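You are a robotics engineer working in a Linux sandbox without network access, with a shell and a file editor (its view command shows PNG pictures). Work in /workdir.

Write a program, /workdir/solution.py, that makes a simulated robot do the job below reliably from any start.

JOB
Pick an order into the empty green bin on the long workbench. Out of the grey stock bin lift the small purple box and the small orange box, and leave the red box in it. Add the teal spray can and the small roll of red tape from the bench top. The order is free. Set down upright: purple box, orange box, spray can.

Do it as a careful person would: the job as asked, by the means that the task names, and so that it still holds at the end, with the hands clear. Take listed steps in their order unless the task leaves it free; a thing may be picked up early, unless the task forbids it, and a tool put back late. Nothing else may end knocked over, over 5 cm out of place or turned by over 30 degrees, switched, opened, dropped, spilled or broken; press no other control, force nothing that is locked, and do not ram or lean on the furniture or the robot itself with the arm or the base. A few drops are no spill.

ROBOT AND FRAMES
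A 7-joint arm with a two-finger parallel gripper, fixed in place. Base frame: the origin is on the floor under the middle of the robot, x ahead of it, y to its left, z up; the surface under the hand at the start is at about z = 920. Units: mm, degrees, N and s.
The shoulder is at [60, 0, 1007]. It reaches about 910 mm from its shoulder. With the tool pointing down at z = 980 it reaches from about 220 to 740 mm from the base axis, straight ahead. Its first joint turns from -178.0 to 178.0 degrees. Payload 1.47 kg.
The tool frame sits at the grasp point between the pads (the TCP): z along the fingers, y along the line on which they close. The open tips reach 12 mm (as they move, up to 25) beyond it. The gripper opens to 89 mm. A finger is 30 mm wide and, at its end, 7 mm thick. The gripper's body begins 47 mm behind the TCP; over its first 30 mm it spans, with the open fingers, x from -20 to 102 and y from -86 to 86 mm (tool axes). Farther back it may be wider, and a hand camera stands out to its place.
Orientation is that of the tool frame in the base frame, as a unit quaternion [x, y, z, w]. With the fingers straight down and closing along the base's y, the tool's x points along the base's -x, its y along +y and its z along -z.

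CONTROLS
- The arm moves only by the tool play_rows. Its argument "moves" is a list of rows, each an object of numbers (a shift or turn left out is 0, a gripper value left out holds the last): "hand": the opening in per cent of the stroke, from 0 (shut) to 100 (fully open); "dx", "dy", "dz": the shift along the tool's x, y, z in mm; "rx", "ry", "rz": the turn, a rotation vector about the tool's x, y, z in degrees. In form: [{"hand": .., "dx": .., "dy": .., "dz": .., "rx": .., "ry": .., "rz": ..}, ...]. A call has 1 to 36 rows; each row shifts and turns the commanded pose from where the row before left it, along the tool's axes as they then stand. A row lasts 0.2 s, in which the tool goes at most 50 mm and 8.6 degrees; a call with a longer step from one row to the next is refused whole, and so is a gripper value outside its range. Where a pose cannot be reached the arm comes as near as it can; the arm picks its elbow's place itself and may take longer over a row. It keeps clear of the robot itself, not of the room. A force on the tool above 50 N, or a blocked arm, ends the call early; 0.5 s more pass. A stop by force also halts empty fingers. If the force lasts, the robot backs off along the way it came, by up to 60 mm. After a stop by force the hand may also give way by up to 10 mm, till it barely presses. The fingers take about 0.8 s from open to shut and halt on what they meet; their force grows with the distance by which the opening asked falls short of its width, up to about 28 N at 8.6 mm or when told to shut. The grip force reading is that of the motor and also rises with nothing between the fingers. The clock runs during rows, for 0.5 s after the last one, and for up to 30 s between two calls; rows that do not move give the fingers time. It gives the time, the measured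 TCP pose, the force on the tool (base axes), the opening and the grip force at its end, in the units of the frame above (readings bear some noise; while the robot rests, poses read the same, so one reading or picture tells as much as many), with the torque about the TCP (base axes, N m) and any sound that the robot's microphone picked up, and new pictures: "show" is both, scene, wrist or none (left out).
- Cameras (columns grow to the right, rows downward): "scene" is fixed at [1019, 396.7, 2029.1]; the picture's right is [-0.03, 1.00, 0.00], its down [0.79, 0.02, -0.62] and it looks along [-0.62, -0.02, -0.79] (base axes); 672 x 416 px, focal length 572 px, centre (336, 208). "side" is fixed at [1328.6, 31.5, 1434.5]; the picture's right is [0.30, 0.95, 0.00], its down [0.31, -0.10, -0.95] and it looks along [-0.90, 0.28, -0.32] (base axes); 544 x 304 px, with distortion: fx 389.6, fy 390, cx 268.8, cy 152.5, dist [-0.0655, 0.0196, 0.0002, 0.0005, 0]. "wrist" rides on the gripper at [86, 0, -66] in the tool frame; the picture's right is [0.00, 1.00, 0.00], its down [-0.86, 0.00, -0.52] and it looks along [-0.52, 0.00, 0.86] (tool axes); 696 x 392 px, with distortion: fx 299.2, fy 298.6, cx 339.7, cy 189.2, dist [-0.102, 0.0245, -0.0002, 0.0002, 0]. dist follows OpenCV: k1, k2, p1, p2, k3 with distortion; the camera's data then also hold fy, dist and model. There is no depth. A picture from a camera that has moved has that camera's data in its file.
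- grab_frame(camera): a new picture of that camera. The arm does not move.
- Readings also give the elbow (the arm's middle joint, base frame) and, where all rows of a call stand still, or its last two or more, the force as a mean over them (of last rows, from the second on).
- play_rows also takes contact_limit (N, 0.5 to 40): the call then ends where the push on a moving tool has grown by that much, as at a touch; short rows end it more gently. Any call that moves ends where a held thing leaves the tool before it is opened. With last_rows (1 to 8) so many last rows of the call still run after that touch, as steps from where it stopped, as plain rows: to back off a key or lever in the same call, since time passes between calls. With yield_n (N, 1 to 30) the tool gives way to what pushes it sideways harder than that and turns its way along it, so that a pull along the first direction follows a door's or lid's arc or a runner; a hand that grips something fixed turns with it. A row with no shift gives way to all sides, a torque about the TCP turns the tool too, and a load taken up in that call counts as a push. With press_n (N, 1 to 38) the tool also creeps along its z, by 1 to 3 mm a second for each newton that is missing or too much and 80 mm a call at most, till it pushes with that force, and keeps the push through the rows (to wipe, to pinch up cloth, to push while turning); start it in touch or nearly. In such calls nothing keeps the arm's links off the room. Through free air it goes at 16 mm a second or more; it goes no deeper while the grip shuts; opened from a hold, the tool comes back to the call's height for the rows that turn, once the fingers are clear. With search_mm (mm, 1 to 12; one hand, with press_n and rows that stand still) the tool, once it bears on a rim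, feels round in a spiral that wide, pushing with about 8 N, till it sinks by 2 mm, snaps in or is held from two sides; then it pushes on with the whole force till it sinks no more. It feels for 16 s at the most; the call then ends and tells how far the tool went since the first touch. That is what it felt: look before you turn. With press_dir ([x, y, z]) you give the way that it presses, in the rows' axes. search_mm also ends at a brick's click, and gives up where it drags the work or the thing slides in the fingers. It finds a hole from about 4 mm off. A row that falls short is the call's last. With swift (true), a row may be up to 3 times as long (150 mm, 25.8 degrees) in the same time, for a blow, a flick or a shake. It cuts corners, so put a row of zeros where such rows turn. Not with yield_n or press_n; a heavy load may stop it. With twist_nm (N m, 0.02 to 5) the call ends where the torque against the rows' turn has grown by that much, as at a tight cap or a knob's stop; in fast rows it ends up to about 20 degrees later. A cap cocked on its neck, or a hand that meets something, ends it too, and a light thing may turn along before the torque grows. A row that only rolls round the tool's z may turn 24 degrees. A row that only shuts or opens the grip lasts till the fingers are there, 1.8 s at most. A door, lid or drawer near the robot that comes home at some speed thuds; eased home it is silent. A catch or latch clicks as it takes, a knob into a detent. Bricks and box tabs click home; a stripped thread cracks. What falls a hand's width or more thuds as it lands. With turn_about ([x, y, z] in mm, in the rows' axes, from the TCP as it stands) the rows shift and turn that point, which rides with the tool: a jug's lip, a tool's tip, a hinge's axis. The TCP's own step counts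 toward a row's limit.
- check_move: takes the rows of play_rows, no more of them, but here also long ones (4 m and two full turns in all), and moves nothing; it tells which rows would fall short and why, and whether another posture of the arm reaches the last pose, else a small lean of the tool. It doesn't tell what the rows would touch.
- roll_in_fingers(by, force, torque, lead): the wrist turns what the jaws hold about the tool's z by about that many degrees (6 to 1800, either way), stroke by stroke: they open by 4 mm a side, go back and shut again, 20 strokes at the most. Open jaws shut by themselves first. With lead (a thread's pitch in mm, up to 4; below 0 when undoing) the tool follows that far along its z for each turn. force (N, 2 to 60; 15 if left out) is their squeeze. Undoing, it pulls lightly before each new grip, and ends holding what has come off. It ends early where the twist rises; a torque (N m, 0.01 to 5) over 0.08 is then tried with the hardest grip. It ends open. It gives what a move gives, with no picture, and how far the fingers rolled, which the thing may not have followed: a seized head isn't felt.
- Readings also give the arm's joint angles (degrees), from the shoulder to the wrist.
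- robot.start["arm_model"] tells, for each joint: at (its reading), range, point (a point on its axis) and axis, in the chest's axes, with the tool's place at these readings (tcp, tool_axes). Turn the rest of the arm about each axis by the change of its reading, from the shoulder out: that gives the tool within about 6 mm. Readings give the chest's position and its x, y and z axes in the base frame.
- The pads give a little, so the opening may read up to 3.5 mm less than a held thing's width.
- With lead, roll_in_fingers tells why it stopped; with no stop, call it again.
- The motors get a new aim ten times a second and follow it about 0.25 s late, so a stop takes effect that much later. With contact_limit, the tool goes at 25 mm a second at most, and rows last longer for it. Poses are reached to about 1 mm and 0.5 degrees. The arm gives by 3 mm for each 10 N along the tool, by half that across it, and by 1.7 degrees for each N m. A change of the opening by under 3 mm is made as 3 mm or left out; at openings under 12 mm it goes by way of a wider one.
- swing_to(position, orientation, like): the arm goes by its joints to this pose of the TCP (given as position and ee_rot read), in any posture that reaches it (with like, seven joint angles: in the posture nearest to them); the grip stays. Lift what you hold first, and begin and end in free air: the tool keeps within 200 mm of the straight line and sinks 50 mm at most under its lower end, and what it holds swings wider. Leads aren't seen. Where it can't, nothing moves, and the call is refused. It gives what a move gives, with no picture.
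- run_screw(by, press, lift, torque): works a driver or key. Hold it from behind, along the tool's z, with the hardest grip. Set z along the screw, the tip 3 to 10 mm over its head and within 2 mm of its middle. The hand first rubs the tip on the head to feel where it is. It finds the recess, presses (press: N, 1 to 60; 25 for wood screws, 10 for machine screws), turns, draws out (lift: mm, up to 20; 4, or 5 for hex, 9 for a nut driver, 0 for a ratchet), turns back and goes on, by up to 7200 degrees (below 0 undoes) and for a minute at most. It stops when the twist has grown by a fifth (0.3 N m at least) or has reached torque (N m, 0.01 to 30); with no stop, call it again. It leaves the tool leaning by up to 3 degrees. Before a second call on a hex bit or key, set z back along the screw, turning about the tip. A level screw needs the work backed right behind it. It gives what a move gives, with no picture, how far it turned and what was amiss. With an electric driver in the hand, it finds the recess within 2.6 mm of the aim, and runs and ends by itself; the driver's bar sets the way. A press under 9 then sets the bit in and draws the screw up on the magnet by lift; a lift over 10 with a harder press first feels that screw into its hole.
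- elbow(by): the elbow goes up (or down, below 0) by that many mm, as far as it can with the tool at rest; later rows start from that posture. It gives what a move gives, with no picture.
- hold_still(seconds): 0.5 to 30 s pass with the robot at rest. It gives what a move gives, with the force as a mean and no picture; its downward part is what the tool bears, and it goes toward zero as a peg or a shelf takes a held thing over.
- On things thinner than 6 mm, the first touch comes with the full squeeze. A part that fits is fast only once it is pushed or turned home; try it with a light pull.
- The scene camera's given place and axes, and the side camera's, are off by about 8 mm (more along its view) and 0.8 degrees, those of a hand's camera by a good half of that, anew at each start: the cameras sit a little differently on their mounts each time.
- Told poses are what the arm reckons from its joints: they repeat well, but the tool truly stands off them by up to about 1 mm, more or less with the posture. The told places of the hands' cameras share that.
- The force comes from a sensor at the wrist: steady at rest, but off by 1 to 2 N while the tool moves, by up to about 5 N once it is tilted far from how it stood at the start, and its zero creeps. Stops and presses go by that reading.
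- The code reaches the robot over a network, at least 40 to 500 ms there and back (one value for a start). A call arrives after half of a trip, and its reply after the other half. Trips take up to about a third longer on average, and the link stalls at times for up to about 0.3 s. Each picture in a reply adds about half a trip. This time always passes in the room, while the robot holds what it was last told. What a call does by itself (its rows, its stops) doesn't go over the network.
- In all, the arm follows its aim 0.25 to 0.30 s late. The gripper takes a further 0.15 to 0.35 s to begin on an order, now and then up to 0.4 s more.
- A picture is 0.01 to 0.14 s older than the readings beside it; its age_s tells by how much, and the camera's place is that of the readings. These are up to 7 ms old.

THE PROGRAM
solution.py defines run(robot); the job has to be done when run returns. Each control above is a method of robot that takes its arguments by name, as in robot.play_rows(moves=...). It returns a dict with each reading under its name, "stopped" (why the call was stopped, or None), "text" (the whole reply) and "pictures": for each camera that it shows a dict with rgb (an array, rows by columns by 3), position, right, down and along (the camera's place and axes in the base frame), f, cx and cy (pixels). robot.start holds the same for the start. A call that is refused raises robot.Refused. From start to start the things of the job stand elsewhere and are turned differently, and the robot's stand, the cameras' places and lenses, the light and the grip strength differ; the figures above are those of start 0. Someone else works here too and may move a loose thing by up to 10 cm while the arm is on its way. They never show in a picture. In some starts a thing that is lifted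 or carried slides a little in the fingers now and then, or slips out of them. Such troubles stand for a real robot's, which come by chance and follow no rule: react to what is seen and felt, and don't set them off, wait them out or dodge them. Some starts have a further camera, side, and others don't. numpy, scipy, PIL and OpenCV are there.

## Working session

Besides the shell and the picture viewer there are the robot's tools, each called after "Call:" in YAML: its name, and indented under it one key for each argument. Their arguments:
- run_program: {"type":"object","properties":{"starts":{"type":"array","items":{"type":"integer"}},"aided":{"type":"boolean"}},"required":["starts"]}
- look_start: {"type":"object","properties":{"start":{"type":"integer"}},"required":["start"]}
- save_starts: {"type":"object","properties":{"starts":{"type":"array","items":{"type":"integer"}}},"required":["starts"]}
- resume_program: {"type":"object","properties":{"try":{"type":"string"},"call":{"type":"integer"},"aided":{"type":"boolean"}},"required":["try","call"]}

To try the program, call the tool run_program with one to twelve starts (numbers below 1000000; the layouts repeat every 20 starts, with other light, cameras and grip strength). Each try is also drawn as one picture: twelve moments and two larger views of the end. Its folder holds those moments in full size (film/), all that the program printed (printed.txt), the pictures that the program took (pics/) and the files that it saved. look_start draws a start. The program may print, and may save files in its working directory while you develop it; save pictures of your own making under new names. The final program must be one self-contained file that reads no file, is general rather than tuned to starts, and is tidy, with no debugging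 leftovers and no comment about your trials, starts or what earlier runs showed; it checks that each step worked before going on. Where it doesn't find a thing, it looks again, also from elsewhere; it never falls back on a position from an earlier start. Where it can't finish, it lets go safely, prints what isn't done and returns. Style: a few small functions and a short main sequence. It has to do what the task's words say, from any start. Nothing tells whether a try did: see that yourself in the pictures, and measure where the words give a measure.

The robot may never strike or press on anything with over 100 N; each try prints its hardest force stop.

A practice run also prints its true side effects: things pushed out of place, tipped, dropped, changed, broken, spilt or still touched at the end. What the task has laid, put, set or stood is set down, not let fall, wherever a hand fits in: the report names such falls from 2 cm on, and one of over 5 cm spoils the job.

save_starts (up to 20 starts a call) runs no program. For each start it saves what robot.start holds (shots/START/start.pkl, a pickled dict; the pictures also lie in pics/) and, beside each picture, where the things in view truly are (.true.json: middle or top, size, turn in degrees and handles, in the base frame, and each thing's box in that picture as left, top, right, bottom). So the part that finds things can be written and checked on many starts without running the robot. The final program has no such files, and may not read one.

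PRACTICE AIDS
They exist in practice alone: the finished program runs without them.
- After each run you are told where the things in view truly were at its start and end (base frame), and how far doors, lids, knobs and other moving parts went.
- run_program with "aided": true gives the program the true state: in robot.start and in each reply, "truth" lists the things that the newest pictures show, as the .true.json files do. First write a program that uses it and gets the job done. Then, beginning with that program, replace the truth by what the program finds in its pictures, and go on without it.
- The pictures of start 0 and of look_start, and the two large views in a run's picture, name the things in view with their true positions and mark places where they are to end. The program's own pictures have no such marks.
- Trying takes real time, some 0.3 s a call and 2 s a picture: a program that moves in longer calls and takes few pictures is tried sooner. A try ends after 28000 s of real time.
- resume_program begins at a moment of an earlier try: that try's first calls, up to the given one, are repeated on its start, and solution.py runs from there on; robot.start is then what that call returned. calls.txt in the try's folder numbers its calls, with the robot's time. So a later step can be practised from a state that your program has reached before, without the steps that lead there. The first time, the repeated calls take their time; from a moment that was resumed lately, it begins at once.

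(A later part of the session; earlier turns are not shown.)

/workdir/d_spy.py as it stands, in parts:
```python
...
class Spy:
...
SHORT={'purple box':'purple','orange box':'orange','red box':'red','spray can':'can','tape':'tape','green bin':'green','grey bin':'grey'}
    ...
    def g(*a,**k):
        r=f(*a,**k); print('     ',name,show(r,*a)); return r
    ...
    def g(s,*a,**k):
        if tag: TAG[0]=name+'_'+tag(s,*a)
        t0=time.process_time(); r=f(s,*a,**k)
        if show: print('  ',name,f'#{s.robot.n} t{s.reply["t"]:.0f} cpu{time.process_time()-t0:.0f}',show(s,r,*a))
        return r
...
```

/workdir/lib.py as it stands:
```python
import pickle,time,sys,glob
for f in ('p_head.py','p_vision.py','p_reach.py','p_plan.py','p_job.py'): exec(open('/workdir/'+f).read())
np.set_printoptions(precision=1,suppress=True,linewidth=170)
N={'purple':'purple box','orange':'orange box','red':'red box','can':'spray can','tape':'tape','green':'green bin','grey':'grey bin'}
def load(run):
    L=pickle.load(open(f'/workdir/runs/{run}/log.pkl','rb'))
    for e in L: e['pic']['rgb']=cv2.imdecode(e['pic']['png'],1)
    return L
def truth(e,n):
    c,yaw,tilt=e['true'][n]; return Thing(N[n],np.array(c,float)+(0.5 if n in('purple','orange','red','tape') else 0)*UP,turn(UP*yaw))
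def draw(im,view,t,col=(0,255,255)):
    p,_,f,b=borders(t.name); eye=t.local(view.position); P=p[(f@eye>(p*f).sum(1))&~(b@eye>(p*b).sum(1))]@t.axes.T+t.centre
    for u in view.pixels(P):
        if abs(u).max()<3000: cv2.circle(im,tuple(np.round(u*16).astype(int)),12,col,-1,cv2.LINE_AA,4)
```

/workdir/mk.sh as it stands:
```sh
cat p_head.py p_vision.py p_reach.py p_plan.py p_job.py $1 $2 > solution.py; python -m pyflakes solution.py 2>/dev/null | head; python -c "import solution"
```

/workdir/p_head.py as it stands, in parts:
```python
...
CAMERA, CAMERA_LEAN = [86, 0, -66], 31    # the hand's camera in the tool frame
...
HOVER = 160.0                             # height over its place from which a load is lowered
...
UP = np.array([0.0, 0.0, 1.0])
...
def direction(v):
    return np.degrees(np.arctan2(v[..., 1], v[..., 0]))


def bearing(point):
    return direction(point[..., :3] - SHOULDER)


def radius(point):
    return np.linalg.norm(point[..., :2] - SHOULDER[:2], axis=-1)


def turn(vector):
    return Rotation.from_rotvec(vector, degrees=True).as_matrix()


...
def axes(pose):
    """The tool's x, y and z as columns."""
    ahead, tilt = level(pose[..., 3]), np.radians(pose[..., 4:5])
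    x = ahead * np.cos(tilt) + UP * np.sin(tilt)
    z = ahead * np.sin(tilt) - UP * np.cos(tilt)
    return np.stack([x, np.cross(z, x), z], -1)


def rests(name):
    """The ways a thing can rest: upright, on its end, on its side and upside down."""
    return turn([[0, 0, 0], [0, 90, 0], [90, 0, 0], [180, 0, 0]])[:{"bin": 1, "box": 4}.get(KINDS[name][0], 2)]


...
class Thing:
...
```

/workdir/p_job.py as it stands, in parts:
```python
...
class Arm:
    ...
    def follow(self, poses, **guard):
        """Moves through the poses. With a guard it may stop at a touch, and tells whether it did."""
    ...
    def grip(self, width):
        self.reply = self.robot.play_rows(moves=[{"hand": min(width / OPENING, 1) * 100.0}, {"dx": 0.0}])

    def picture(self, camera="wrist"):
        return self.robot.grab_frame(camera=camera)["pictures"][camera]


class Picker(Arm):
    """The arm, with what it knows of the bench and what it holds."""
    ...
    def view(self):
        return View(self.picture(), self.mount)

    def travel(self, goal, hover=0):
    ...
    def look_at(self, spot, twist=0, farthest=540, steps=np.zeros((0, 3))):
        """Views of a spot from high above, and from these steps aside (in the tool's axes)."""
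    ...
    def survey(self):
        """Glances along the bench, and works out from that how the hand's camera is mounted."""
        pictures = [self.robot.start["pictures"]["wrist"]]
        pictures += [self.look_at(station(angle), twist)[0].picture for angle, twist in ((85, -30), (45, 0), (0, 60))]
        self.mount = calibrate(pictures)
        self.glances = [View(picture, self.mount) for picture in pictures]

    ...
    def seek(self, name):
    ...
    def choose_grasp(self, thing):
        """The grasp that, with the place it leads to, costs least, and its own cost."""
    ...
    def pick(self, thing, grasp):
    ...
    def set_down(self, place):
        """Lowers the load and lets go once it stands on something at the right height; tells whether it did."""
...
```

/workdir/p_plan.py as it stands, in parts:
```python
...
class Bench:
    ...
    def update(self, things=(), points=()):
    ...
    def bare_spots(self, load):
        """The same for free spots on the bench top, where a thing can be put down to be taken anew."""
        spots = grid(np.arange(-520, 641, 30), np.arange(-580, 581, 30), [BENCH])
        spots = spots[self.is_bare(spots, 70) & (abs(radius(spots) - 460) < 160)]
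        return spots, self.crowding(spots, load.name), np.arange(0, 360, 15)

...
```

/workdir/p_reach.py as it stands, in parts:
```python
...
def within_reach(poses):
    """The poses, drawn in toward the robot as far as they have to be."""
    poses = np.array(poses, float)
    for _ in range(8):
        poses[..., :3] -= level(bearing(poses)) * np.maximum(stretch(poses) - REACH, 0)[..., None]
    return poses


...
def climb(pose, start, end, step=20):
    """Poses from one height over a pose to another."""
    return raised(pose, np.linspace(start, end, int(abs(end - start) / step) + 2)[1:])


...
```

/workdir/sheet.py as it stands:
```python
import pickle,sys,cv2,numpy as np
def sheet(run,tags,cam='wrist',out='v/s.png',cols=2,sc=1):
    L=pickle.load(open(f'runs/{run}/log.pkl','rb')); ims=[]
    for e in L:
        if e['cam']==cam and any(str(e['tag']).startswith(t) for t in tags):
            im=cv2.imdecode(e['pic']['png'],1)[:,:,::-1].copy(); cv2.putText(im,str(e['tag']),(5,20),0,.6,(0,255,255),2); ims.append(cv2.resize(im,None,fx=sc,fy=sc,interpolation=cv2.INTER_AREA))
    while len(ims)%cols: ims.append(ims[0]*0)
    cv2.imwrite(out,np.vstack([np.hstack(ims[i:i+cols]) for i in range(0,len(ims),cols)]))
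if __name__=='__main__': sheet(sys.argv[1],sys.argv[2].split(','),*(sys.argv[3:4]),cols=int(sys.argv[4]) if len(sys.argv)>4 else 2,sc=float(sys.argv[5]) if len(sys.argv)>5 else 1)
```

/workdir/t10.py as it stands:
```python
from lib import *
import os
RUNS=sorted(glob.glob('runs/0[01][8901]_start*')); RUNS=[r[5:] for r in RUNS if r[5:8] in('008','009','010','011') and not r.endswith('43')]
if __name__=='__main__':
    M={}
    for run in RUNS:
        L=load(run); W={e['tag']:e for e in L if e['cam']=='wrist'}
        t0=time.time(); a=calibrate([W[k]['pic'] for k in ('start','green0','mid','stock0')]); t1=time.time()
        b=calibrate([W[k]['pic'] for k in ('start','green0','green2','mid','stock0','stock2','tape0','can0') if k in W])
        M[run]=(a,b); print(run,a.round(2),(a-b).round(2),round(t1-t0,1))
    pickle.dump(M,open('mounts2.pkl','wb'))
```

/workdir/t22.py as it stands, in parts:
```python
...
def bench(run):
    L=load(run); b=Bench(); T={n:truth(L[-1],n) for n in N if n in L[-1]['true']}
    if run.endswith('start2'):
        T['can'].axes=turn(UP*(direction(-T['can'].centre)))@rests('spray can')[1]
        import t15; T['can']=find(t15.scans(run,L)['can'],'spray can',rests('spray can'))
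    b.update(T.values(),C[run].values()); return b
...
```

```bash
cd /workdir && cut -c1-200 runs/014_start0/out.txt | head -150
```

```text
   survey #15 t17 cpu1 [-2.8 -0.6 -5.   0.8  0.3  0.6]
      recognise green s0.82 up[0.0, 0.0, 1.0] err [1.  1.8 0. ] dyaw 0.4
      recognise grey bin None
      recognise red s0.71 up[0.0, 0.0, 1.0] err [-1.3  4.8 -2.5] dyaw 3.4
      recognise purple box None
      recognise orange s0.66 up[0.0, 0.0, 1.0] err [-1.9  3.7 -2.5] dyaw 1.5
      recognise can s0.53 up[0.0, 0.0, 1.0] err [-1.2  1.1  0. ]
      recognise tape s0.88 up[0.0, 0.0, 1.0] err [0.9 1.6 0.5]
   scan #29 t30 cpu9 green bin [340.4 283.7 980. ] True
      recognise grey s0.81 up[0.0, 0.0, 1.0] err [-0.5  0.7  0. ] dyaw 0.2
      recognise red s0.74 up[0.0, 0.0, 1.0] err [-0.8  1.5 -2.5] dyaw -0.6
      recognise purple s0.79 up[0.0, 0.0, -1.0] err [-0.1  2.5 -2.5] dyaw -0.1
      recognise orange s0.75 up[0.0, 0.0, 1.0] err [-1.5  3.6 -2.5] dyaw -0.3
      recognise can s0.63 up[0.0, 0.0, 1.0] err [-1.3  1.2  0. ]
      recognise tape s0.63 up[0.0, 0.0, 1.0] err [0.3 1.8 0.5]
   scan #44 t54 cpu8 red box [146.6 718.7 962.5] True
      recognise can s0.83 up[0.0, 0.0, 1.0] err [-1.1  1.2  0. ]
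      recognise tape s0.89 up[0.0, 0.0, 1.0] err [0.  0.8 0.5]
   scan #59 t76 cpu5 tape [307.4 576.6 929.5] True
      recognise can s0.80 up[0.0, 0.0, 1.0] err [-0.9  1.6  0. ]
   scan #74 t92 cpu4 spray can [ 536.3  495.3 1020. ] True
      track tape s0.89 up[0.0, 0.0, 1.0] err [0.1 0.3 0.5]
      track purple s0.48 up[0.0, 0.0, -1.0] err [-4.8  5.4 -2.5] dyaw -0.8
      track tape s0.89 up[0.0, 0.0, 1.0] err [0.2 0.1 0.5]
   choose_grasp #80 t100 cpu1 tape [307.1 575.3 943.  354.8   0. ] r626 roll-72 cost 4.1 depth -4
      track tape s0.81 up[0.0, 0.0, 1.0] err [1.3 0.9 0.5]
      track tape s0.81 up[0.0, 0.0, 1.0] err [0.9 1.  0.5]
   check_load #92 t120 cpu0 [ 1.2 -0.8 13.1] tape s0.69 up[-0.0, -0.01, 1.0] err [ 0.9 -1.2 -0.7]
   pick #92 t120 cpu0 w 60.0 F [-0.2, 0.5, -0.5] joints [50.9, 34.0, 23.4, 72.4, -13.0, 76.3, 78.9]
   check_load #98 t128 cpu0 [ 0.4 -0.8 14.7] tape s0.52 up[0.0, 0.0, 1.0] err [ 0.6 -1.5  0.4]
      track green s0.42 up[0.0, 0.0, 1.0] err [2.7 0.3 0. ] dyaw -0.1
   set_down #103 t141 cpu0 True [325.5 259.6 947.2  26.4  -0.1] r371 roll-18 dz -0.6 uv [28.7  0.5]
      track tape s0.87 up[-0.0, -0.0, 1.0] err [-0.3  1.7 -0.1]
      track green s0.83 up[0.0, 0.0, 1.0] err [0.7 1.8 0. ] dyaw 0.3
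      track tape s0.87 up[-0.0, -0.0, 1.0] err [-0.3  1.6 -0.1]
      track purple s0.79 up[0.0, 0.0, -1.0] err [ 0.1  2.6 -2.5] dyaw -0.0
      track grey s0.86 up[0.0, 0.0, 1.0] err [-0.4  1.   0. ] dyaw 0.1
      track red s0.75 up[0.0, 0.0, 1.0] err [-0.9  0.8 -2.5] dyaw -2.4
      track purple s0.79 up[0.0, 0.0, -1.0] err [ 0.1  2.6 -2.5] dyaw 0.0
      track orange s0.78 up[0.0, 0.0, 1.0] err [-1.5  3.8 -2.5] dyaw 0.0
   choose_grasp #116 t154 cpu4 purple box [ 134.1  603.6  997.  -135.   -10. ] r608 roll142 cost 20.6 depth 8
      track purple s0.55 up[0.0, 0.0, -1.0] err [ 2.   2.5 -2.5] dyaw 0.2
      track purple s0.36 up[0.0, 0.0, -1.0] err [ 2.2  2.6 -2.5] dyaw 0.2
   check_load #128 t178 cpu0 [10.2 -0.1 31.4] purple s0.51 up[0.01, -0.0, -1.0] err [1.4 0.1 0.5] dyaw 0.2
   pick #128 t178 cpu0 w 60.0 F [-0.2, 0.7, -4.7] joints [59.3, 22.8, 32.8, 83.9, -20.2, 70.4, -130.2]
   check_load #134 t188 cpu0 [11.5 -0.1 32.8] purple s0.44 up[0.07, -0.0, -1.0] err [3. 0. 2.] dyaw -0.2
      track green bin None
      track tape None
   !! moved purple (array([409., 498., 966.]), 60.0, 4) -> [410. 499. 962.] 60.0 0 t 202.9 tcp [406.6, 493.1, 997.2]
   set_down #139 t203 cpu0 True [405.9 492.8 996.3  60.   -5.5] r602 roll5 dz 0.9 uv [-210.1  -61.7]
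      track purple s0.81 up[0.0, -0.0, -1.0] err [-0.7  1.1  1.4] dyaw -0.8
      track purple s0.81 up[0.0, -0.0, -1.0] err [-0.6  1.1  1.4] dyaw -0.7
      track can s0.74 up[0.0, 0.0, 1.0] err [-1.1  1.2  0. ]
   choose_grasp #147 t210 cpu3 purple box [409.3 500.1 971.   59.2 -10. ] r610 roll4 cost 3.9 depth 35
      track purple s0.77 up[0.0, -0.0, -1.0] err [1.  2.6 1.4] dyaw -0.4
      track purple s0.33 up[0.0, -0.0, -1.0] err [4.4 6.6 1.4] dyaw -1.1
   check_load #159 t233 cpu0 [1.1 0.  7.9] purple s0.33 up[-0.0, 0.0, -1.0] err [ 8.1 -1.  -2.9] dyaw -0.1
   pick #159 t233 cpu0 w 60.0 F [-0.3, 0.6, -4.5] joints [50.4, 43.6, 10.2, 48.1, -7.1, 98.2, -1.2]
   check_load #165 t245 cpu0 [1.1 0.  7.9] purple s0.33 up[-1.0, 0.0, 0.01] err [ 7.8  0.4 -2.2] tilt 90
      track can s0.50 up[0.0, 0.0, 1.0] err [-1.8  4.4  0. ]
   check_load #170 t256 cpu0 [1.1 0.  7.9] purple s0.33 up[-1.0, 0.0, -0.0] err [ 8.1 -0.1 -1.7] tilt 90
   set_down #171 t258 cpu0 False [620.  102.  965.3  90.   80.3] r569 roll80 dz 160.0 uv [ -3.7 333.2]
   check_load #172 t258 cpu0 [1.1 0.  7.9] purple s0.33 up[-1.0, 0.0, -0.0] err [ 7.7  0.4 -2.3] tilt 90
      track can s0.57 up[0.0, 0.0, 1.0] err [-2.2  4.5  0. ]
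   check_load #177 t269 cpu0 [1.1 0.  7.9] purple s0.33 up[-1.0, 0.0, -0.0] err [ 8.2 -0.2 -2.1] tilt 90
   set_down #178 t272 cpu0 False [620.  102.  965.3  90.   80.3] r569 roll80 dz 159.8 uv [ -3.7 333.2]
   check_load #179 t272 cpu0 [1.1 0.  7.9] purple s0.33 up[-1.0, 0.0, 0.0] err [ 7.5  0.1 -2.6] tilt 90
      track can s0.57 up[0.0, 0.0, 1.0] err [-2.6  6.6  0. ]
   check_load #184 t283 cpu0 [1.1 0.  7.9] purple s0.33 up[-1.0, 0.0, 0.0] err [ 8.3 -0.2 -2. ] tilt 90
   set_down #185 t285 cpu0 False [620.  102.  965.3  90.   80.3] r569 roll80 dz 160.5 uv [ -3.7 333.2]
   check_load #186 t285 cpu0 [1.1 0.  7.9] purple s0.33 up[-1.0, 0.0, -0.0] err [ 8.2  0.1 -2.2] tilt 90
      track can s0.58 up[0.0, 0.0, 1.0] err [-2.4  3.9  0. ]
   check_load #191 t296 cpu0 [1.1 0.  7.9] purple s0.33 up[-1.0, 0.0, 0.0] err [ 8.3 -0.2 -2. ] tilt 90
   set_down #192 t299 cpu0 False [620.  102.  965.3  90.   80.3] r569 roll80 dz 160.1 uv [ -3.7 333.2]
   check_load #193 t299 cpu0 [1.1 0.  7.9] purple s0.33 up[-1.0, 0.0, 0.0] err [ 7.9 -0.5 -2.3] tilt 90
      track can s0.58 up[0.0, 0.0, 1.0] err [-2.6  5.1  0. ]
   check_load #198 t310 cpu0 [1.1 0.  7.9] purple s0.33 up[-1.0, 0.0, -0.0] err [ 8.  -0.3 -3. ] tilt 90
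   set_down #199 t312 cpu0 False [620.  102.  965.3  90.   80.3] r569 roll80 dz 160.2 uv [ -3.7 333.2]
   check_load #200 t312 cpu0 [1.1 0.  7.9] purple s0.33 up[-1.0, 0.0, -0.0] err [ 7.9 -0.  -2.2] tilt 90
      track can s0.59 up[0.0, 0.0, 1.0] err [-2.4  4.5  0. ]
   let_go #206 t328 cpu0 [408.8 499.  972.2  59.3 -10. ]
purple box: it could not be set down
      recognise purple s0.82 up[0.0, 0.0, -1.0] err [-0.4  1.3  0.5] dyaw 0.4
   scan #220 t344 cpu5 purple box [409.6 499.8 964.1] True
   choose_grasp #222 t344 cpu3 purple box [404.6 492.3 970.   59.4 -10. ] r601 roll4 cost 3.9 depth 35
      track purple s0.79 up[0.0, 0.0, -1.0] err [1.1 3.1 0.5] dyaw 0.3
      track purple s0.37 up[0.0, 0.0, -1.0] err [1.7 4.3 0.5] dyaw 0.1
   check_load #234 t369 cpu0 [ 1.3 -0.8  7.4] purple s0.37 up[-0.01, 0.0, -1.0] err [ 4.6 -1.8 -1.3] dyaw 0.2
   pick #234 t369 cpu0 w 61.2 F [-0.6, 0.4, -4.7] joints [46.9, 39.2, 15.4, 56.5, -9.8, 95.2, 0.1]
   check_load #240 t380 cpu0 [ 1.3 -0.8  7.4] purple s0.37 up[-1.0, 0.01, 0.0] err [ 4.4 -0.9 -1.1] tilt 90
      track can s0.43 up[0.0, 0.0, 1.0] err [-1.9  2.1  0. ]
   set_down #245 t393 cpu0 True [620.8 102.5 965.   90.   79.9] r570 roll80 dz 4.5 uv [ -4.6 333.6]
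      track purple s0.75 up[-1.0, 0.01, 0.0] err [0.8 4.  0.5] tilt 90
      track purple s0.75 up[-1.0, 0.01, 0.0] err [0.8 4.  0.5] tilt 90
   choose_grasp #252 t402 cpu24 purple box [621.8 114.  990.9  89.9  40. ] r573 roll78 cost 16.7 depth 20
      track purple s0.46 up[-1.0, 0.01, 0.0] err [-0.1  5.7  0.5] tilt 90
      track purple s0.45 up[-1.0, 0.01, 0.0] err [0.4 6.3 0.5] tilt 90
   check_load #264 t445 cpu0 [-16.2  -0.3  19.5] purple s0.45 up[-1.0, 0.01, 0.0] err [4.6 0.  2.7] tilt 90
   pick #264 t445 cpu0 w 60.0 F [-0.5, 0.7, -4.2] joints [-3.4, 18.2, 0.5, 92.7, 41.1, 75.9, -105.8]
   check_load #270 t458 cpu0 [-16.2  -0.3  19.5] purple s0.45 up[0.0, -0.01, 1.0] err [ 4.6 -0.1  2.8] dyaw 1.0
   set_down #275 t472 cpu0 True [289.5 312.8 965.6 -33.7 -50. ] r388 roll-87 dz -5.3 uv [  4.3 -58.7]
      track purple s0.81 up[0.0, -0.01, 1.0] err [-0.2  1.8 -4.9] dyaw 0.2
      track green s0.83 up[0.0, 0.0, 1.0] err [1.1 1.9 0. ] dyaw 0.7
      track purple s0.81 up[0.0, -0.01, 1.0] err [-0.1  1.8 -4.9] dyaw 0.2
      track tape s0.84 up[-0.0, -0.0, 1.0] err [-0.1  2.1 -0.1]
      track orange s0.65 up[0.0, 0.0, 1.0] err [-0.2  2.7 -2.5] dyaw -2.5
      track grey s0.54 up[0.0, 0.0, 1.0] err [-0.9  2.6  0. ] dyaw -0.9
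      track red s0.84 up[0.0, 0.0, 1.0] err [-0.4  1.9 -2.5] dyaw 0.3
      track orange s0.65 up[0.0, 0.0, 1.0] err [-0.3  2.7 -2.5] dyaw -2.4
   choose_grasp #287 t487 cpu1 orange box [  34.8  702.7 1003.    42.5   25. ] r703 roll-50 cost 23.3 depth 2
      track orange s0.61 up[0.0, 0.0, 1.0] err [-0.   1.4 -2.5] dyaw 0.2
      track orange s0.53 up[0.0, 0.0, 1.0] err [-0.1  2.  -2.5] dyaw -0.1
   check_load #299 t507 cpu0 [-15.7  -0.3  34.2] orange s0.46 up[0.02, -0.0, 1.0] err [ 1.1 -0.9  0.6] dyaw 1.0
   pick #299 t507 cpu0 w 60.4 F [-0.1, 0.5, -3.7] joints [71.7, 45.7, 51.6, 59.4, -58.0, 81.0, 73.8]
   check_load #305 t517 cpu0 [-11.3  -0.3  35.5] orange s0.46 up[-0.09, 0.0, 1.0] err [ 5.2 -0.9  2.3] tilt 2
      track green s0.56 up[0.0, 0.0, 1.0] err [0.2 1.8 0. ] dyaw 0.3
      track purple s0.79 up[0.0, -0.01, 1.0] err [-1.8  3.1 -4.9] dyaw 0.1
      track tape None
   !! moved orange (array([376., 210., 968.]), -123.0, 3) -> [375. 210. 965.] -124.0 0 t 530.0 tcp [377.4, 212.7, 1005.3]
   set_down #310 t530 cpu0 True [ 377.7  213.4 1002.7   56.3   20.4] r383 roll22 dz 2.6 uv [37.8 70.3]
      track orange s0.80 up[0.0, -0.0, 1.0] err [0.9 1.3 3.1] dyaw 0.1
      track green s0.78 up[0.0, 0.0, 1.0] err [1.3 1.3 0. ] dyaw 0.5
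      track purple s0.81 up[0.0, -0.01, 1.0] err [-1.7  3.3 -4.9] dyaw -0.1
      track orange s0.80 up[0.0, -0.0, 1.0] err [1.  1.3 3.1] dyaw -0.0
      track tape s0.84 up[-0.0, -0.0, 1.0] err [ 0.4  1.7 -0.1]
      track can s0.73 up[0.0, 0.0, 1.0] err [-1.6  0.9  0. ]
      track can s0.73 up[0.0, 0.0, 1.0] err [-1.6  1.   0. ]
   choose_grasp #322 t541 cpu1 spray can [ 553.4  486.9 1085.    44.6   15. ] r693 roll0 cost 5.6 depth 35
      track can s0.85 up[0.0, 0.0, 1.0] err [-0.   1.1  0. ]
      track can s0.64 up[0.0, 0.0, 1.0] err [1.  2.1 0. ]
   check_load #334 t560 cpu0 [-16.7  -0.7  64.7] can s0.34 up[-0.0, -0.0, 1.0] err [ 2.7 -0.1  1.5] tilt 1
   pick #334 t560 cpu0 w 64.4 F [-0.3, 0.3, -3.5] joints [29.8, 46.9, 43.5, 35.4, -33.6, 89.6, 9.2]
   check_load #340 t566 cpu0 [-17.4  -0.7  65.6] can s0.35 up[0.0, 0.0, 1.0] err [ 1.9 -0.5  2.7] tilt 1
      track green s0.57 up[0.0, 0.0, 1.0] err [1.4 1.1 0. ] dyaw 0.1
      track purple box None
      track orange s0.36 up[0.0, -0.0, 1.0] err [0.1 0.2 3.1] dyaw -0.6
      track tape None
   set_down #345 t580 cpu0 True [ 368.7  322.4 1090.8   41.1   14.9] r446 roll-5 dz -1.7 uv [-47.8   0.7]
      track can s0.56 up[-0.0, -0.0, 1.0] err [ 0.8  1.6 -1.7]
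      track green s0.70 up[0.0, 0.0, 1.0] err [0.5 1.5 0. ] dyaw 0.4
      track purple s0.83 up[0.0, -0.01, 1.0] err [-1.4  1.7 -4.9] dyaw -0.3
      track orange s0.73 up[0.0, -0.0, 1.0] err [-0.5  1.6  3.1] dyaw 0.3
      track tape s0.73 up[-0.0, -0.0, 1.0] err [-0.3  1.2 -0.1]
      track can s0.56 up[-0.0, -0.0, 1.0] err [ 0.8  1.5 -1.7]
cpu 92
```

```bash
cd /workdir && python - <<'E'
import pickle,cv2,numpy as np
L=pickle.load(open('runs/014_start0/log.pkl','rb'))
sel=[e for e in L if e['cam']=='wrist' and e['n'] in (120,121,122,123,124,128,144,145,153,154,155,159,250,251,258,259,260,264,280,281,293,294,295,299,350)]
print([(e['n'],e['tag']) for e in sel])
ims=[]
for e in sel:
    im=cv2.imdecode(e['pic']['png'],1)[:,:,::-1].copy(); cv2.putText(im,str(e['n']),(5,20),0,.7,(0,255,255),2); ims.append(cv2.resize(im[:,130:550],None,fx=.9,fy=.9,interpolation=cv2.INTER_AREA))
while len(ims)%4: ims.append(ims[0]*0)
cv2.imwrite('v/s.png',np.vstack([np.hstack(ims[i:i+4]) for i in range(0,len(ims),4)]))
E
sed -n '171,172p' runs/014_start0/calls.txt | cut -c1-600
```

```text
[(122, 'approach_purple'), (124, 'approach_purple'), (128, 'approach_purple'), (145, 'review_purple'), (153, 'approach_purple'), (155, 'approach_purple'), (159, 'approach_purple'), (251, 'review_purple'), (258, 'approach_purple'), (260, 'approach_purple'), (264, 'approach_purple'), (281, 'review_purple'), (293, 'approach_orange'), (295, 'approach_orange'), (299, 'approach_orange'), (350, 'review_can')]
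171 258.2 s play_rows
172 258.3 s grab_frame
```

View /workdir/v/s.png

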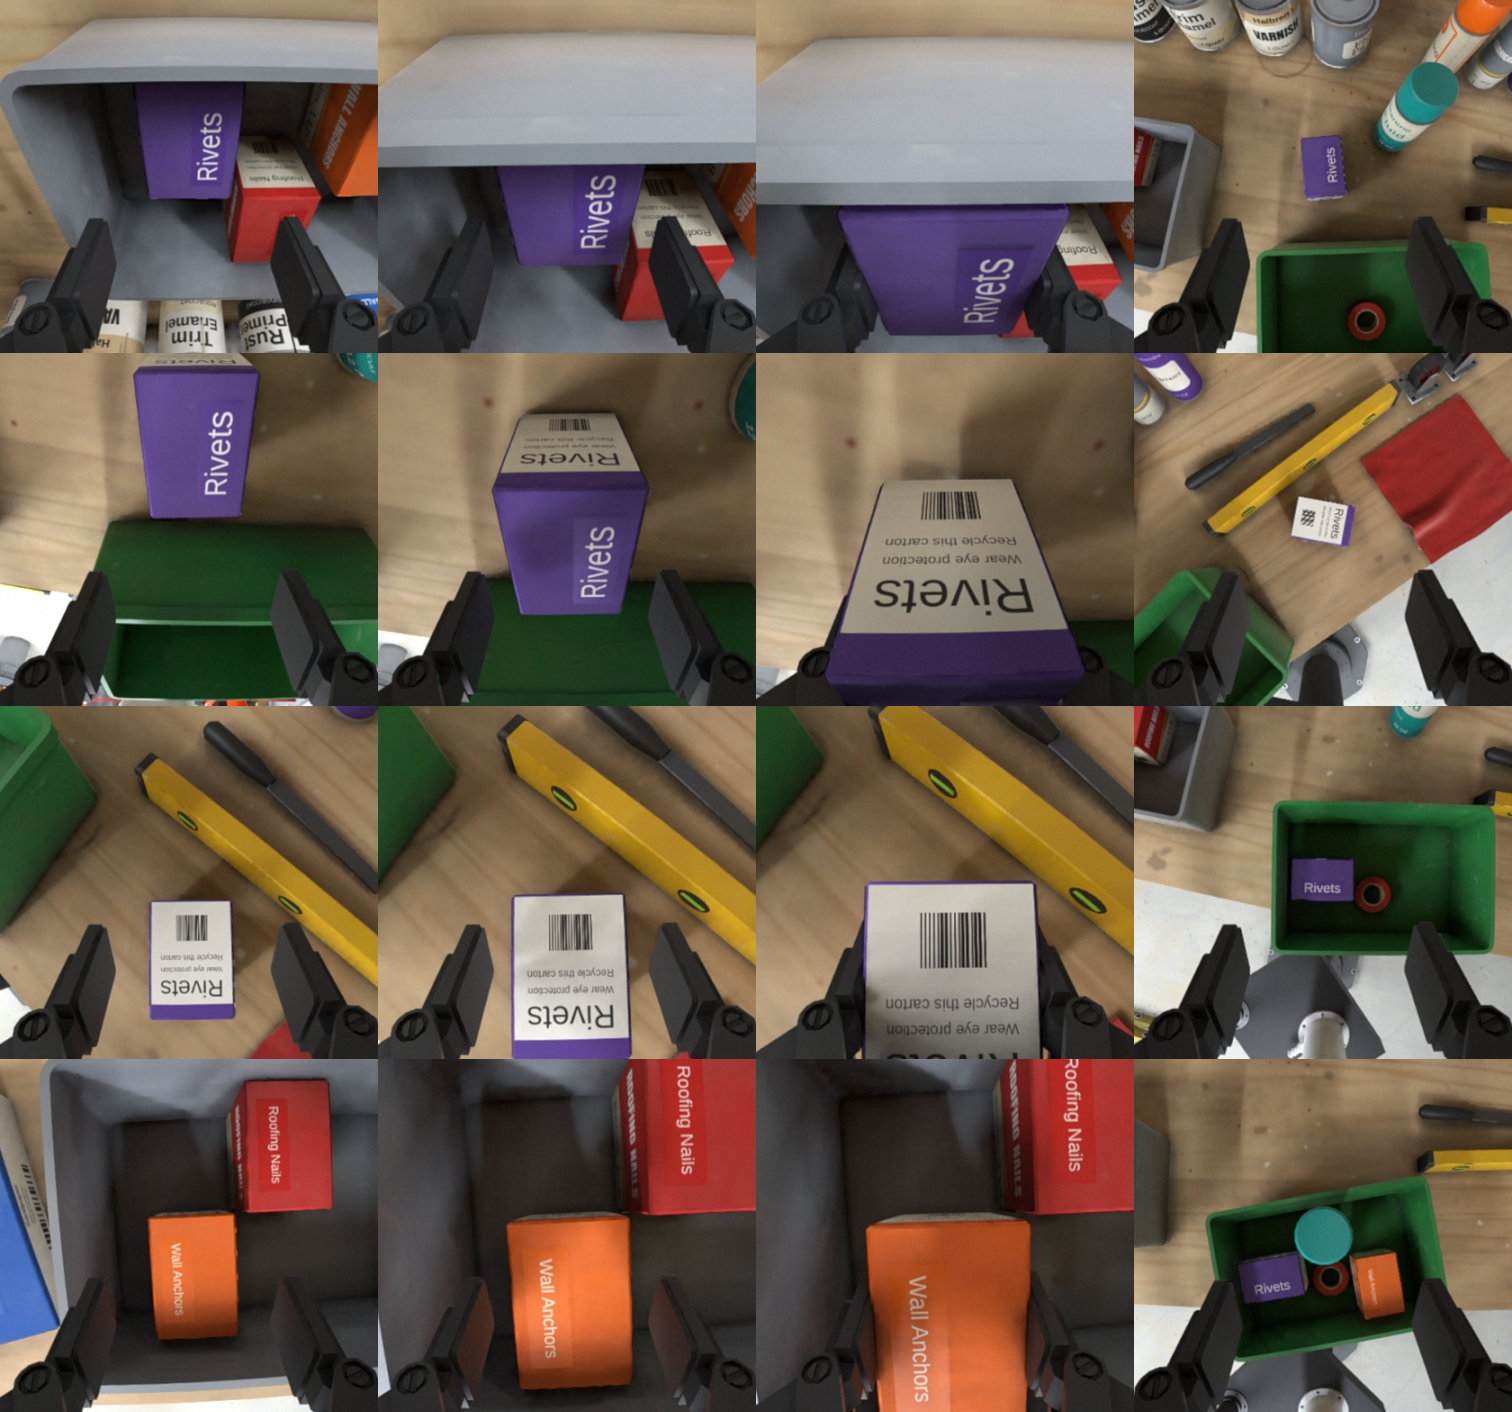

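```bash
cd /workdir && cat > d_faces.py <<'E'

def run(robot):
    p=Picker(robot); p.survey()
    for n in ("green bin","red box","spray can","tape"):
        if n not in p.bench.things: p.seek(n)
    def true(n):
        c,yaw,_=TRUE[SHORT[n]]; return Thing(n,c+.5*UP,turn(UP*yaw),1)
    import __main__
    G=globals(); G['track']=lambda v,t:t; Picker.check_load=lambda s,v:None
    for n in ('purple box','orange box','red box'): p.bench.update([true(n)])
    for n in ('purple box','orange box'):
        t=true(n); g,_=p.choose_grasp(t); p.pick(t,g)
        spots,costs,_=p.bench.bare_spots(p.load); s=spots[np.argmin(costs)]; print('spot',s)
        place=np.r_[s+42.5*UP,bearing(s),g[4]]; place[:3]-=axes(place)@p.load.centre
        p.travel(place,HOVER); p.set_down(place); t=p.bench.things[n]
        for k,h in enumerate((0,90,-90,150)):
            pose=np.r_[t.centre,bearing(s)+h,75]; pose[:3]-=axes(pose)@(np.array(CAMERA)+270*np.array([-.52,0,.855]))
            TAG[0]=f'orbit_{SHORT[n]}{k}'
            with suppress(Setback): p.travel(within_reach(pose)); p.view()
        # tip it over its long edge
        p.grip(0); push=np.r_[t.centre+UP*(42.5-12+24.5),bearing(s),0]; side=axes(push)[:,1]
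        start=push-np.r_[side*45,0,0]; p.travel(start)
        p.follow(np.linspace(start,start+np.r_[side*62,0,0],20)[1:]); p.bench.things.pop(n)
        p.follow(climb(p.pose,0,100)); p.grip(89)
        TAG[0]='lying_'+SHORT[n]; steps=35*np.array([[0,1,0],[0,-1,0],[-.86,0,-.52],[.86,0,.52]])
        c=s+side*75; p.look_at(c,0,540,steps); p.picture('scene'); c=TRUE[SHORT[n]][0]
        pose=np.r_[c,bearing(c),31]; pose[:3]-=axes(pose)@(np.array(CAMERA)+220*np.array([-.52,0,.855]))
        TAG[0]='close_'+SHORT[n]; p.travel(pose); p.view(); print(TRUE[SHORT[n]])
        p.bench.update([Thing(n,c,turn(UP*direction(side))@turn([0,0,90])@rests(n)[2])])
E
sh mk.sh d_faces.py d_spy.py; python - <<'E'
from t10 import *
for run in RUNS:
    L=load(run); T=L[-1]['true']; print(run,{k:(int(radius(T[k][0])),int(bearing(T[k][0]))) for k in ('green','tape','can','purple') if k in T})
E
```

```text
008_start2 {'green': (386, 14), 'tape': (363, 73), 'can': (820, 43), 'purple': (496, 85)}
008_start6 {'green': (360, 27), 'tape': (480, 60), 'can': (903, 37), 'purple': (507, 77)}
009_start41 {'green': (511, 43), 'tape': (431, 91), 'can': (678, 38), 'purple': (507, 77)}
009_start45 {'green': (411, -40), 'tape': (237, 20), 'can': (582, -5), 'purple': (427, 32)}
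009_start49 {'green': (359, 30), 'tape': (450, 61), 'can': (558, 28), 'purple': (465, 80)}
010_start51 {'green': (380, 24), 'tape': (399, 83), 'can': (634, 50), 'purple': (567, 86)}
010_start52 {'green': (438, 41), 'tape': (371, 77), 'can': (653, 52), 'purple': (535, 82)}
010_start53 {'green': (433, 12), 'tape': (469, 58), 'can': (625, 51), 'purple': (507, 77)}
010_start55 {'green': (504, 31), 'tape': (311, 62), 'can': (805, 34), 'purple': (482, 72)}
010_start57 {'green': (412, 57), 'tape': (423, 93), 'can': (652, 56), 'purple': (567, 86)}
011_start40 {'green': (397, 45), 'tape': (625, 66), 'can': (693, 44), 'purple': (605, 82)}
011_start44 {'green': (391, 41), 'tape': (479, 98), 'can': (626, 53), 'purple': (567, 86)}
011_start47 {'green': (434, 37), 'tape': (586, 64), 'can': (697, 42), 'purple': (605, 82)}
011_start48 {'green': (590, 46), 'tape': (384, 72), 'can': (769, 28), 'purple': (576, 79)}
011_start50 {'green': (397, 36), 'tape': (424, 98), 'can': (635, 50), 'purple': (496, 85)}
011_start54 {'green': (388, 45), 'tape': (316, 85), 'can': (673, 26), 'purple': (496, 85)}
011_start56 {'green': (395, 33), 'tape': (252, 68), 'can': (588, 36), 'purple': (465, 80)}
011_start58 {'green': (422, 38), 'tape': (418, 71), 'can': (711, 36), 'purple': (535, 82)}
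011_start59 {'green': (475, 52), 'tape': (527, 69), 'can': (742, 39), 'purple': (605, 82)}
```

Call:
run_program:
  starts: [7]
  aided: true

```text
start 7: the program crashed; ended at 245 s after 151 calls; force stops 0; side effects: parts bin was pushed out of place; picture: runs/015_start7/film.png
truly, at the start (base frame, mm): rivets box middle [134.0, 601.0, 965.0], turned -135.0 degrees; green parts bin top [406.0, 262.0, 923.0], turned 44.0 degrees; wall anchors box middle [35.0, 700.0, 965.0], turned -135.0 degrees; starting fluid spray can middle [574.0, 472.0, 1020.0], turned 54.0 degrees; electrical tape roll middle [312.0, 530.0, 929.0], turned 36.0 degrees; parts bin middle [406.0, 262.0, 980.0], turned 44.0 degrees
truly, at the end (base frame, mm): rivets box middle [591.0, -71.0, 962.0], turned 179.0 degrees; green parts bin top [487.0, 223.0, 923.0], turned 45.0 degrees; wall anchors box middle [35.0, 700.0, 965.0], turned -135.0 degrees; starting fluid spray can middle [574.0, 472.0, 1020.0], turned 54.0 degrees; electrical tape roll middle [312.0, 530.0, 929.0], turned 36.0 degrees; parts bin middle [113.0, 679.0, 980.0], turned -135.0 degrees; roofing nails box middle [148.0, 714.0, 965.0], turned -135.0 degrees; sandpaper box middle [-149.0, 922.0, 945.0], turned -31.0 degrees; quart rust primer can middle [309.0, 973.0, 981.0], turned -7.0 degrees; duct tape roll middle [387.0, 812.0, 1211.0], turned -45.0 degrees; quart trim enamel can middle [403.0, 875.0, 981.0], turned -44.0 degrees; friction tape roll middle [420.0, 844.0, 1211.0], turned -45.0 degrees
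truly, parts that move: first caster wheel turns from 0 (shut) to 360 (open) degrees: -0 at the start, -0 to -0 on the way, -0 at the end; second caster wheel turns from 0 (shut) to 360 (open) degrees: 0 at the start, 0 to 0 on the way, 0 at the end
spot [590. -10. 920.]
(array([591., -71., 962.]), 179.0, 0)
Traceback (most recent call last):
<run_path>.Setback: the hand touched something on its way down
Traceback (most recent call last):
  File "solution.py", line 1067, in run
    try: _run(Spy(robot))
         ~~~~^^^^^^^^^^^^
  File "solution.py", line 973, in run
    t=true(n); g,_=p.choose_grasp(t); p.pick(t,g)
                                      ~~~~~~^^^^^
  File "solution.py", line 1045, in g
    t0=time.process_time(); r=f(s,*a,**k)
                              ~^^^^^^^^^^
  File "solution.py", line 851, in pick
    thing = self.approach(thing, grasp, open_width(thing.in_hand(grasp)))
  File "solution.py", line 1045, in g
    t0=time.process_time(); r=f(s,*a,**k)
                              ~^^^^^^^^^^
  File "solution.py", line 833, in approach
    raise Setback("the hand touched something on its way down")
<run_path>.Setback: the hand touched something on its way down
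```

```bash
cd /workdir && wc -l p_*.py; grep -v -E "recognise|track" runs/015_start7/out.txt | cut -c1-220 | head -40; python sheet.py 015_start7 orbit,close,approach_orange wrist 2 .9
```

```text
  190 p_head.py
  303 p_job.py
  189 p_plan.py
   72 p_reach.py
  207 p_vision.py
  961 total
   survey #13 t17 cpu1 [-1.1  3.4  2.7  0.1  0.3  0.2]
   scan #27 t31 cpu11 green bin [393.2 256.5 980. ] True
   scan #42 t58 cpu8 red box [135.8 712.6 962.5] True
   scan #57 t79 cpu6 spray can [ 560.  468. 1020.] True
   scan #72 t98 cpu5 tape [312.3 529.4 929.5] True
   choose_grasp #73 t98 cpu1 purple box [134. 601. 997.  45.   0.] r606 roll-38 cost 15.7 depth 11
   pick #85 t123 cpu0 w 60.0 F [0.2, -0.1, -4.2] joints [58.6, 30.8, 36.0, 71.5, -17.7, 83.0, 47.8]
spot [590. -10. 920.]
   !! moved plate caster (array([987., -88., 946.]), -44.0, 0) -> [922. -19. 946.] -48.0 0 t 146.1 tcp [590.6, -10.2, 995.0]
   !! moved plate caster (array([922., -19., 946.]), -48.0, 0) -> [987. -88. 946.] -44.0 0 t 146.1 tcp [590.6, -10.2, 995.0]
   set_down #93 t146 cpu0 True [589.7  -9.9 994.6  -1.1   0. ] r530 roll-0 dz 0.4 uv [ -57.5 -321.3]
   !! moved plate caster (array([987., -88., 946.]), -44.0, 0) -> [922. -19. 946.] -48.0 0 t 148.0 tcp [589.6, -10.2, 1069.9]
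   !! moved plate caster (array([922., -19., 946.]), -48.0, 0) -> [987. -88. 946.] -44.0 0 t 148.0 tcp [589.6, -10.2, 1069.9]
   !! moved plate caster (array([987., -88., 946.]), -44.0, 0) -> [922. -19. 946.] -48.0 0 t 157.5 tcp [588.5, -155.6, 1057.8]
   !! moved plate caster (array([922., -19., 946.]), -48.0, 0) -> [987. -88. 946.] -44.0 0 t 157.5 tcp [588.5, -155.6, 1057.8]
   !! moved plate caster (array([987., -88., 946.]), -44.0, 0) -> [922. -19. 946.] -48.0 0 t 157.5 tcp [588.5, -155.6, 1057.8]
   !! moved plate caster (array([922., -19., 946.]), -48.0, 0) -> [987. -88. 946.] -44.0 0 t 157.5 tcp [588.5, -155.6, 1057.8]
   check would fall short: row 31, 32, 33, 34, 35, 36 (row 31: joint 1 at its end (1 is at the shoulder); short by 6.0 mm and 4.0 degrees; another posture of the arm reaches the last pose)
   !! moved plate caster (array([987., -88., 946.]), -44.0, 0) -> [922. -19. 946.] -48.0 0 t 160.2 tcp [589.2, -155.2, 1157.8]
   !! moved plate caster (array([922., -19., 946.]), -48.0, 0) -> [987. -88. 946.] -44.0 0 t 164.9 tcp [610.3, -10.9, 1156.9]
   !! moved green (array([406., 262., 980.]), 44.0, 0) -> [462. 248. 980.] 44.0 None t 169.9 tcp [592.4, 135.0, 1159.0]
   !! moved plate caster (array([987., -88., 946.]), -44.0, 0) -> [922. -19. 946.] -48.0 0 t 169.9 tcp [592.4, 135.0, 1159.0]
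   !! moved green (array([462., 248., 980.]), 44.0, 0) -> [457. 249. 986.] 44.0 None t 172.1 tcp [591.7, 132.3, 1122.8]
   TEXT call 107 t 172.1 the forearm leant on something, up to 56 N|hardest press of base, trunk or arm so far: 54 N|stops so far: 1|stopped in row 4: the arm was blocked (forearm on something outside); the commanded pos
   !! moved green (array([457., 249., 986.]), 44.0, 0) -> [456. 250. 980.] 44.0 None t 173.5 tcp [591.6, 132.2, 1133.3]
   TEXT call 109 t 173.5 hardest press of base, trunk or arm so far: 54 N|stops so far: 1 [591.6, 132.2, 1133.3] F [0.0, 0.0, -0.2] w 73.7
   !! moved green (array([456., 250., 980.]), 44.0, 0) -> [487. 223. 980.] 45.0 None t 179.0 tcp [535.6, 27.2, 1133.6]
   TEXT call 110 t 179.0 the forearm leant on something, up to 38 N|hardest press of base, trunk or arm so far: 54 N|stops so far: 1 [535.6, 27.2, 1133.6] F [-0.1, 0.3, -0.2] w 73.7
   TEXT call 111 t 184.1 hardest press of base, trunk or arm so far: 54 N|stops so far: 1 [461.9, -52.3, 1133.7] F [0.2, 0.0, -0.2] w 73.7
   TEXT call 112 t 185.8 hardest press of base, trunk or arm so far: 54 N|stops so far: 1 [477.1, -54.7, 1058.1] F [0.2, -0.1, 0.0] w 73.7
   TEXT call 114 t 188.1 hardest press of base, trunk or arm so far: 54 N|stops so far: 1 [477.1, -54.5, 1058.1] F [0.2, 0.0, -0.1] w 0.0
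   TEXT call 116 t 189.5 hardest press of base, trunk or arm so far: 54 N|stops so far: 1 [475.7, -54.0, 1068.1] F [0.2, 0.1, -0.3] w 0.0
   TEXT call 117 t 196.0 hardest press of base, trunk or arm so far: 54 N|stops so far: 1 [592.0, 34.6, 1068.4] F [0.0, -0.2, -0.1] w 0.0
   TEXT call 118 t 197.5 hardest press of base, trunk or arm so far: 54 N|stops so far: 1 [591.6, 35.1, 1017.5] F [0.0, -0.1, -0.1] w 0.0
   TEXT call 119 t 202.2 hardest press of base, trunk or arm so far: 54 N|stops so far: 1 [590.8, -28.3, 1018.4] F [-0.2, 0.7, 0.2] w 0.0
   TEXT call 120 t 204.3 hardest press of base, trunk or arm so far: 54 N|stops so far: 1 [590.4, -27.7, 1118.8] F [0.0, -0.1, -0.1] w 0.0
   !! moved plate caster (array([987., -88., 946.]), -44.0, 0) -> [922. -19. 946.] -48.0 0 t 206.5 tcp [590.4, -27.7, 1118.7]
   !! moved plate caster (array([922., -19., 946.]), -48.0, 0) -> [987. -88. 946.] -44.0 0 t 206.5 tcp [590.4, -27.7, 1118.7]
   TEXT call 121 t 206.5 hardest press of base, trunk or arm so far: 54 N|stops so far: 1 [590.4, -27.7, 1118.7] F [0.1, 0.0, -0.2] w 88.9
   TEXT call 124 t 209.3 hardest press of base, trunk or arm so far: 54 N|stops so far: 1 [531.8, -25.1, 1268.0] F [0.0, -0.1, -0.1] w 88.9
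```

View /workdir/v/s.png

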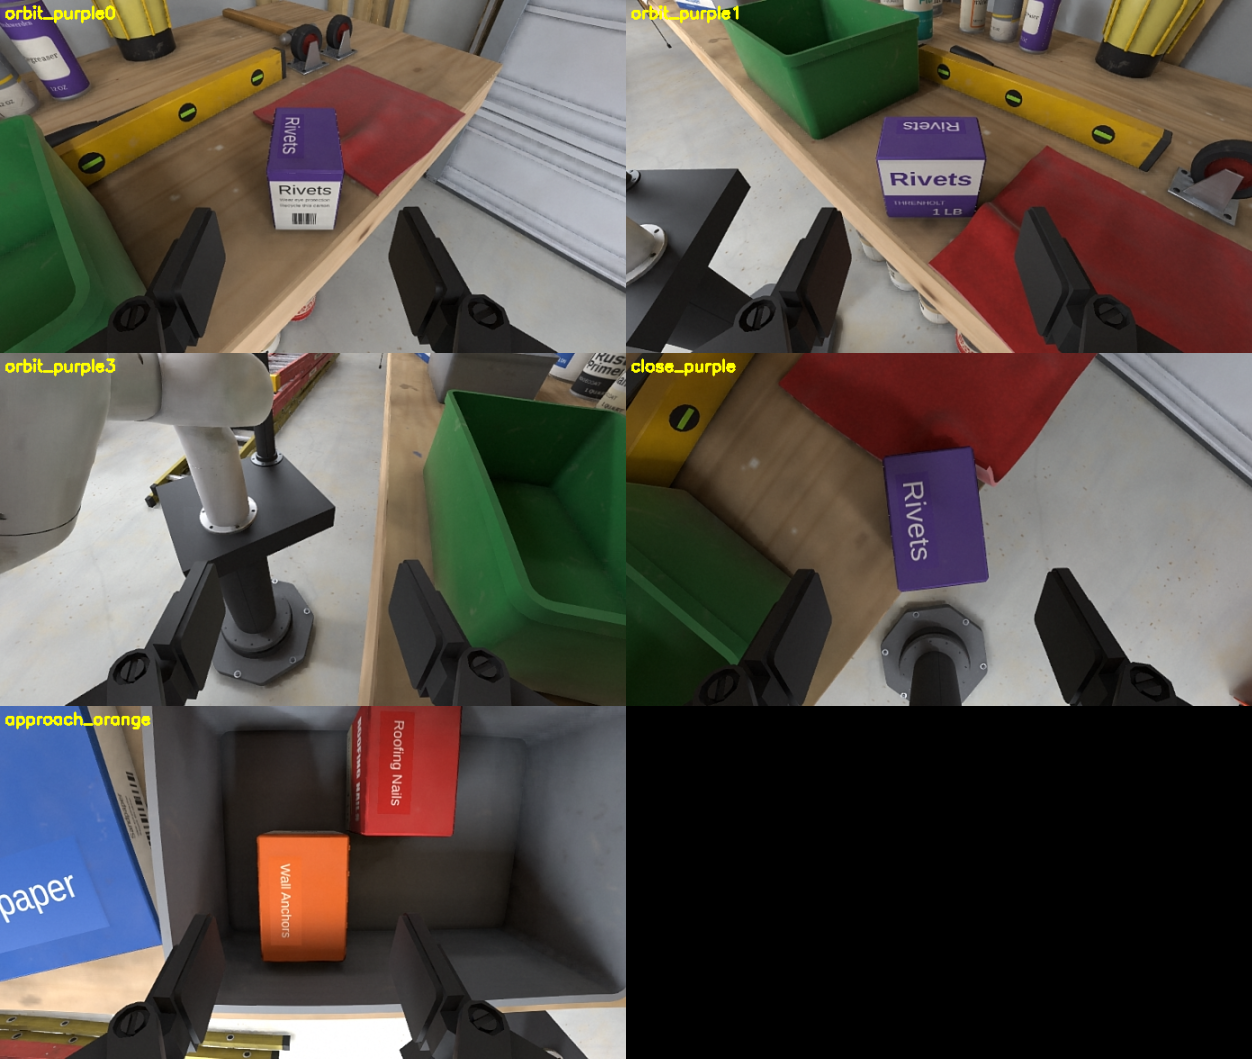

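```bash
cd /workdir && grep -v -E "recognise|track|caster|hardest press of base, trunk or arm so far: 54 N.stops so far: 1 " runs/015_start7/out.txt | cut -c1-330 | sed -n '18,32p'; grep "call 15[01]" runs/015_start7/out.txt | cut -c1-400; python - <<'E'
from lib import *
d=pickle.load(open('shots/0/start.pkl','rb')); 
for k,v in d['arm_model'].items(): print(k,v)
E
```

```text
   TEXT call 151 t 244.7 hardest press of base, trunk or arm so far: 54 N|stops so far: 2|stopped in row 8: the arm was blocked (arm near the robot's body); the commanded pose is now the measured one [36.2, 699.5, 1060.3] F [0.1, 0.1, -0.3] w 73.7
Traceback (most recent call last):
  File "solution.py", line 1067, in run
    try: _run(Spy(robot))
         ~~~~^^^^^^^^^^^^
  File "solution.py", line 973, in run
    t=true(n); g,_=p.choose_grasp(t); p.pick(t,g)
                                      ~~~~~~^^^^^
  File "solution.py", line 1045, in g
    t0=time.process_time(); r=f(s,*a,**k)
                              ~^^^^^^^^^^
  File "solution.py", line 851, in pick
    thing = self.approach(thing, grasp, open_width(thing.in_hand(grasp)))
  File "solution.py", line 1045, in g
    t0=time.process_time(); r=f(s,*a,**k)
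at [74.39, -1.44, 1.25, 83.34, -0.03, 97.97, -104.45]
range [[-175.0, 175.0], [-116.0, 118.0], [-175.0, 175.0], [-3.0, 181.0], [-175.0, 175.0], [-95.0, 178.0], [-175.0, 175.0]]
point [[60.0, 0.0, 0.0], [60.0, 0.0, 0.0], [58.0, -7.1, 292.9], [71.0, 43.8, 294.2], [152.3, 361.7, 419.2], [152.3, 361.7, 419.2], [171.3, 435.5, 322.3]]
axis [[0.0, 0.0, 1.0], [-0.9631, 0.269, 0.0], [-0.0068, -0.0242, 0.9997], [-0.9688, 0.2479, -0.0005], [0.2454, 0.9592, 0.1408], [-0.9688, 0.248, -0.0011], [0.0016, 0.0018, -1.0]]
slides [False, False, False, False, False, False, False]
tcp [171.6, 435.8, 172.5]
tool_axes [[-1.0, -0.0016, -0.0016], [-0.0016, 1.0, 0.0018], [0.0016, 0.0018, -1.0]]
```

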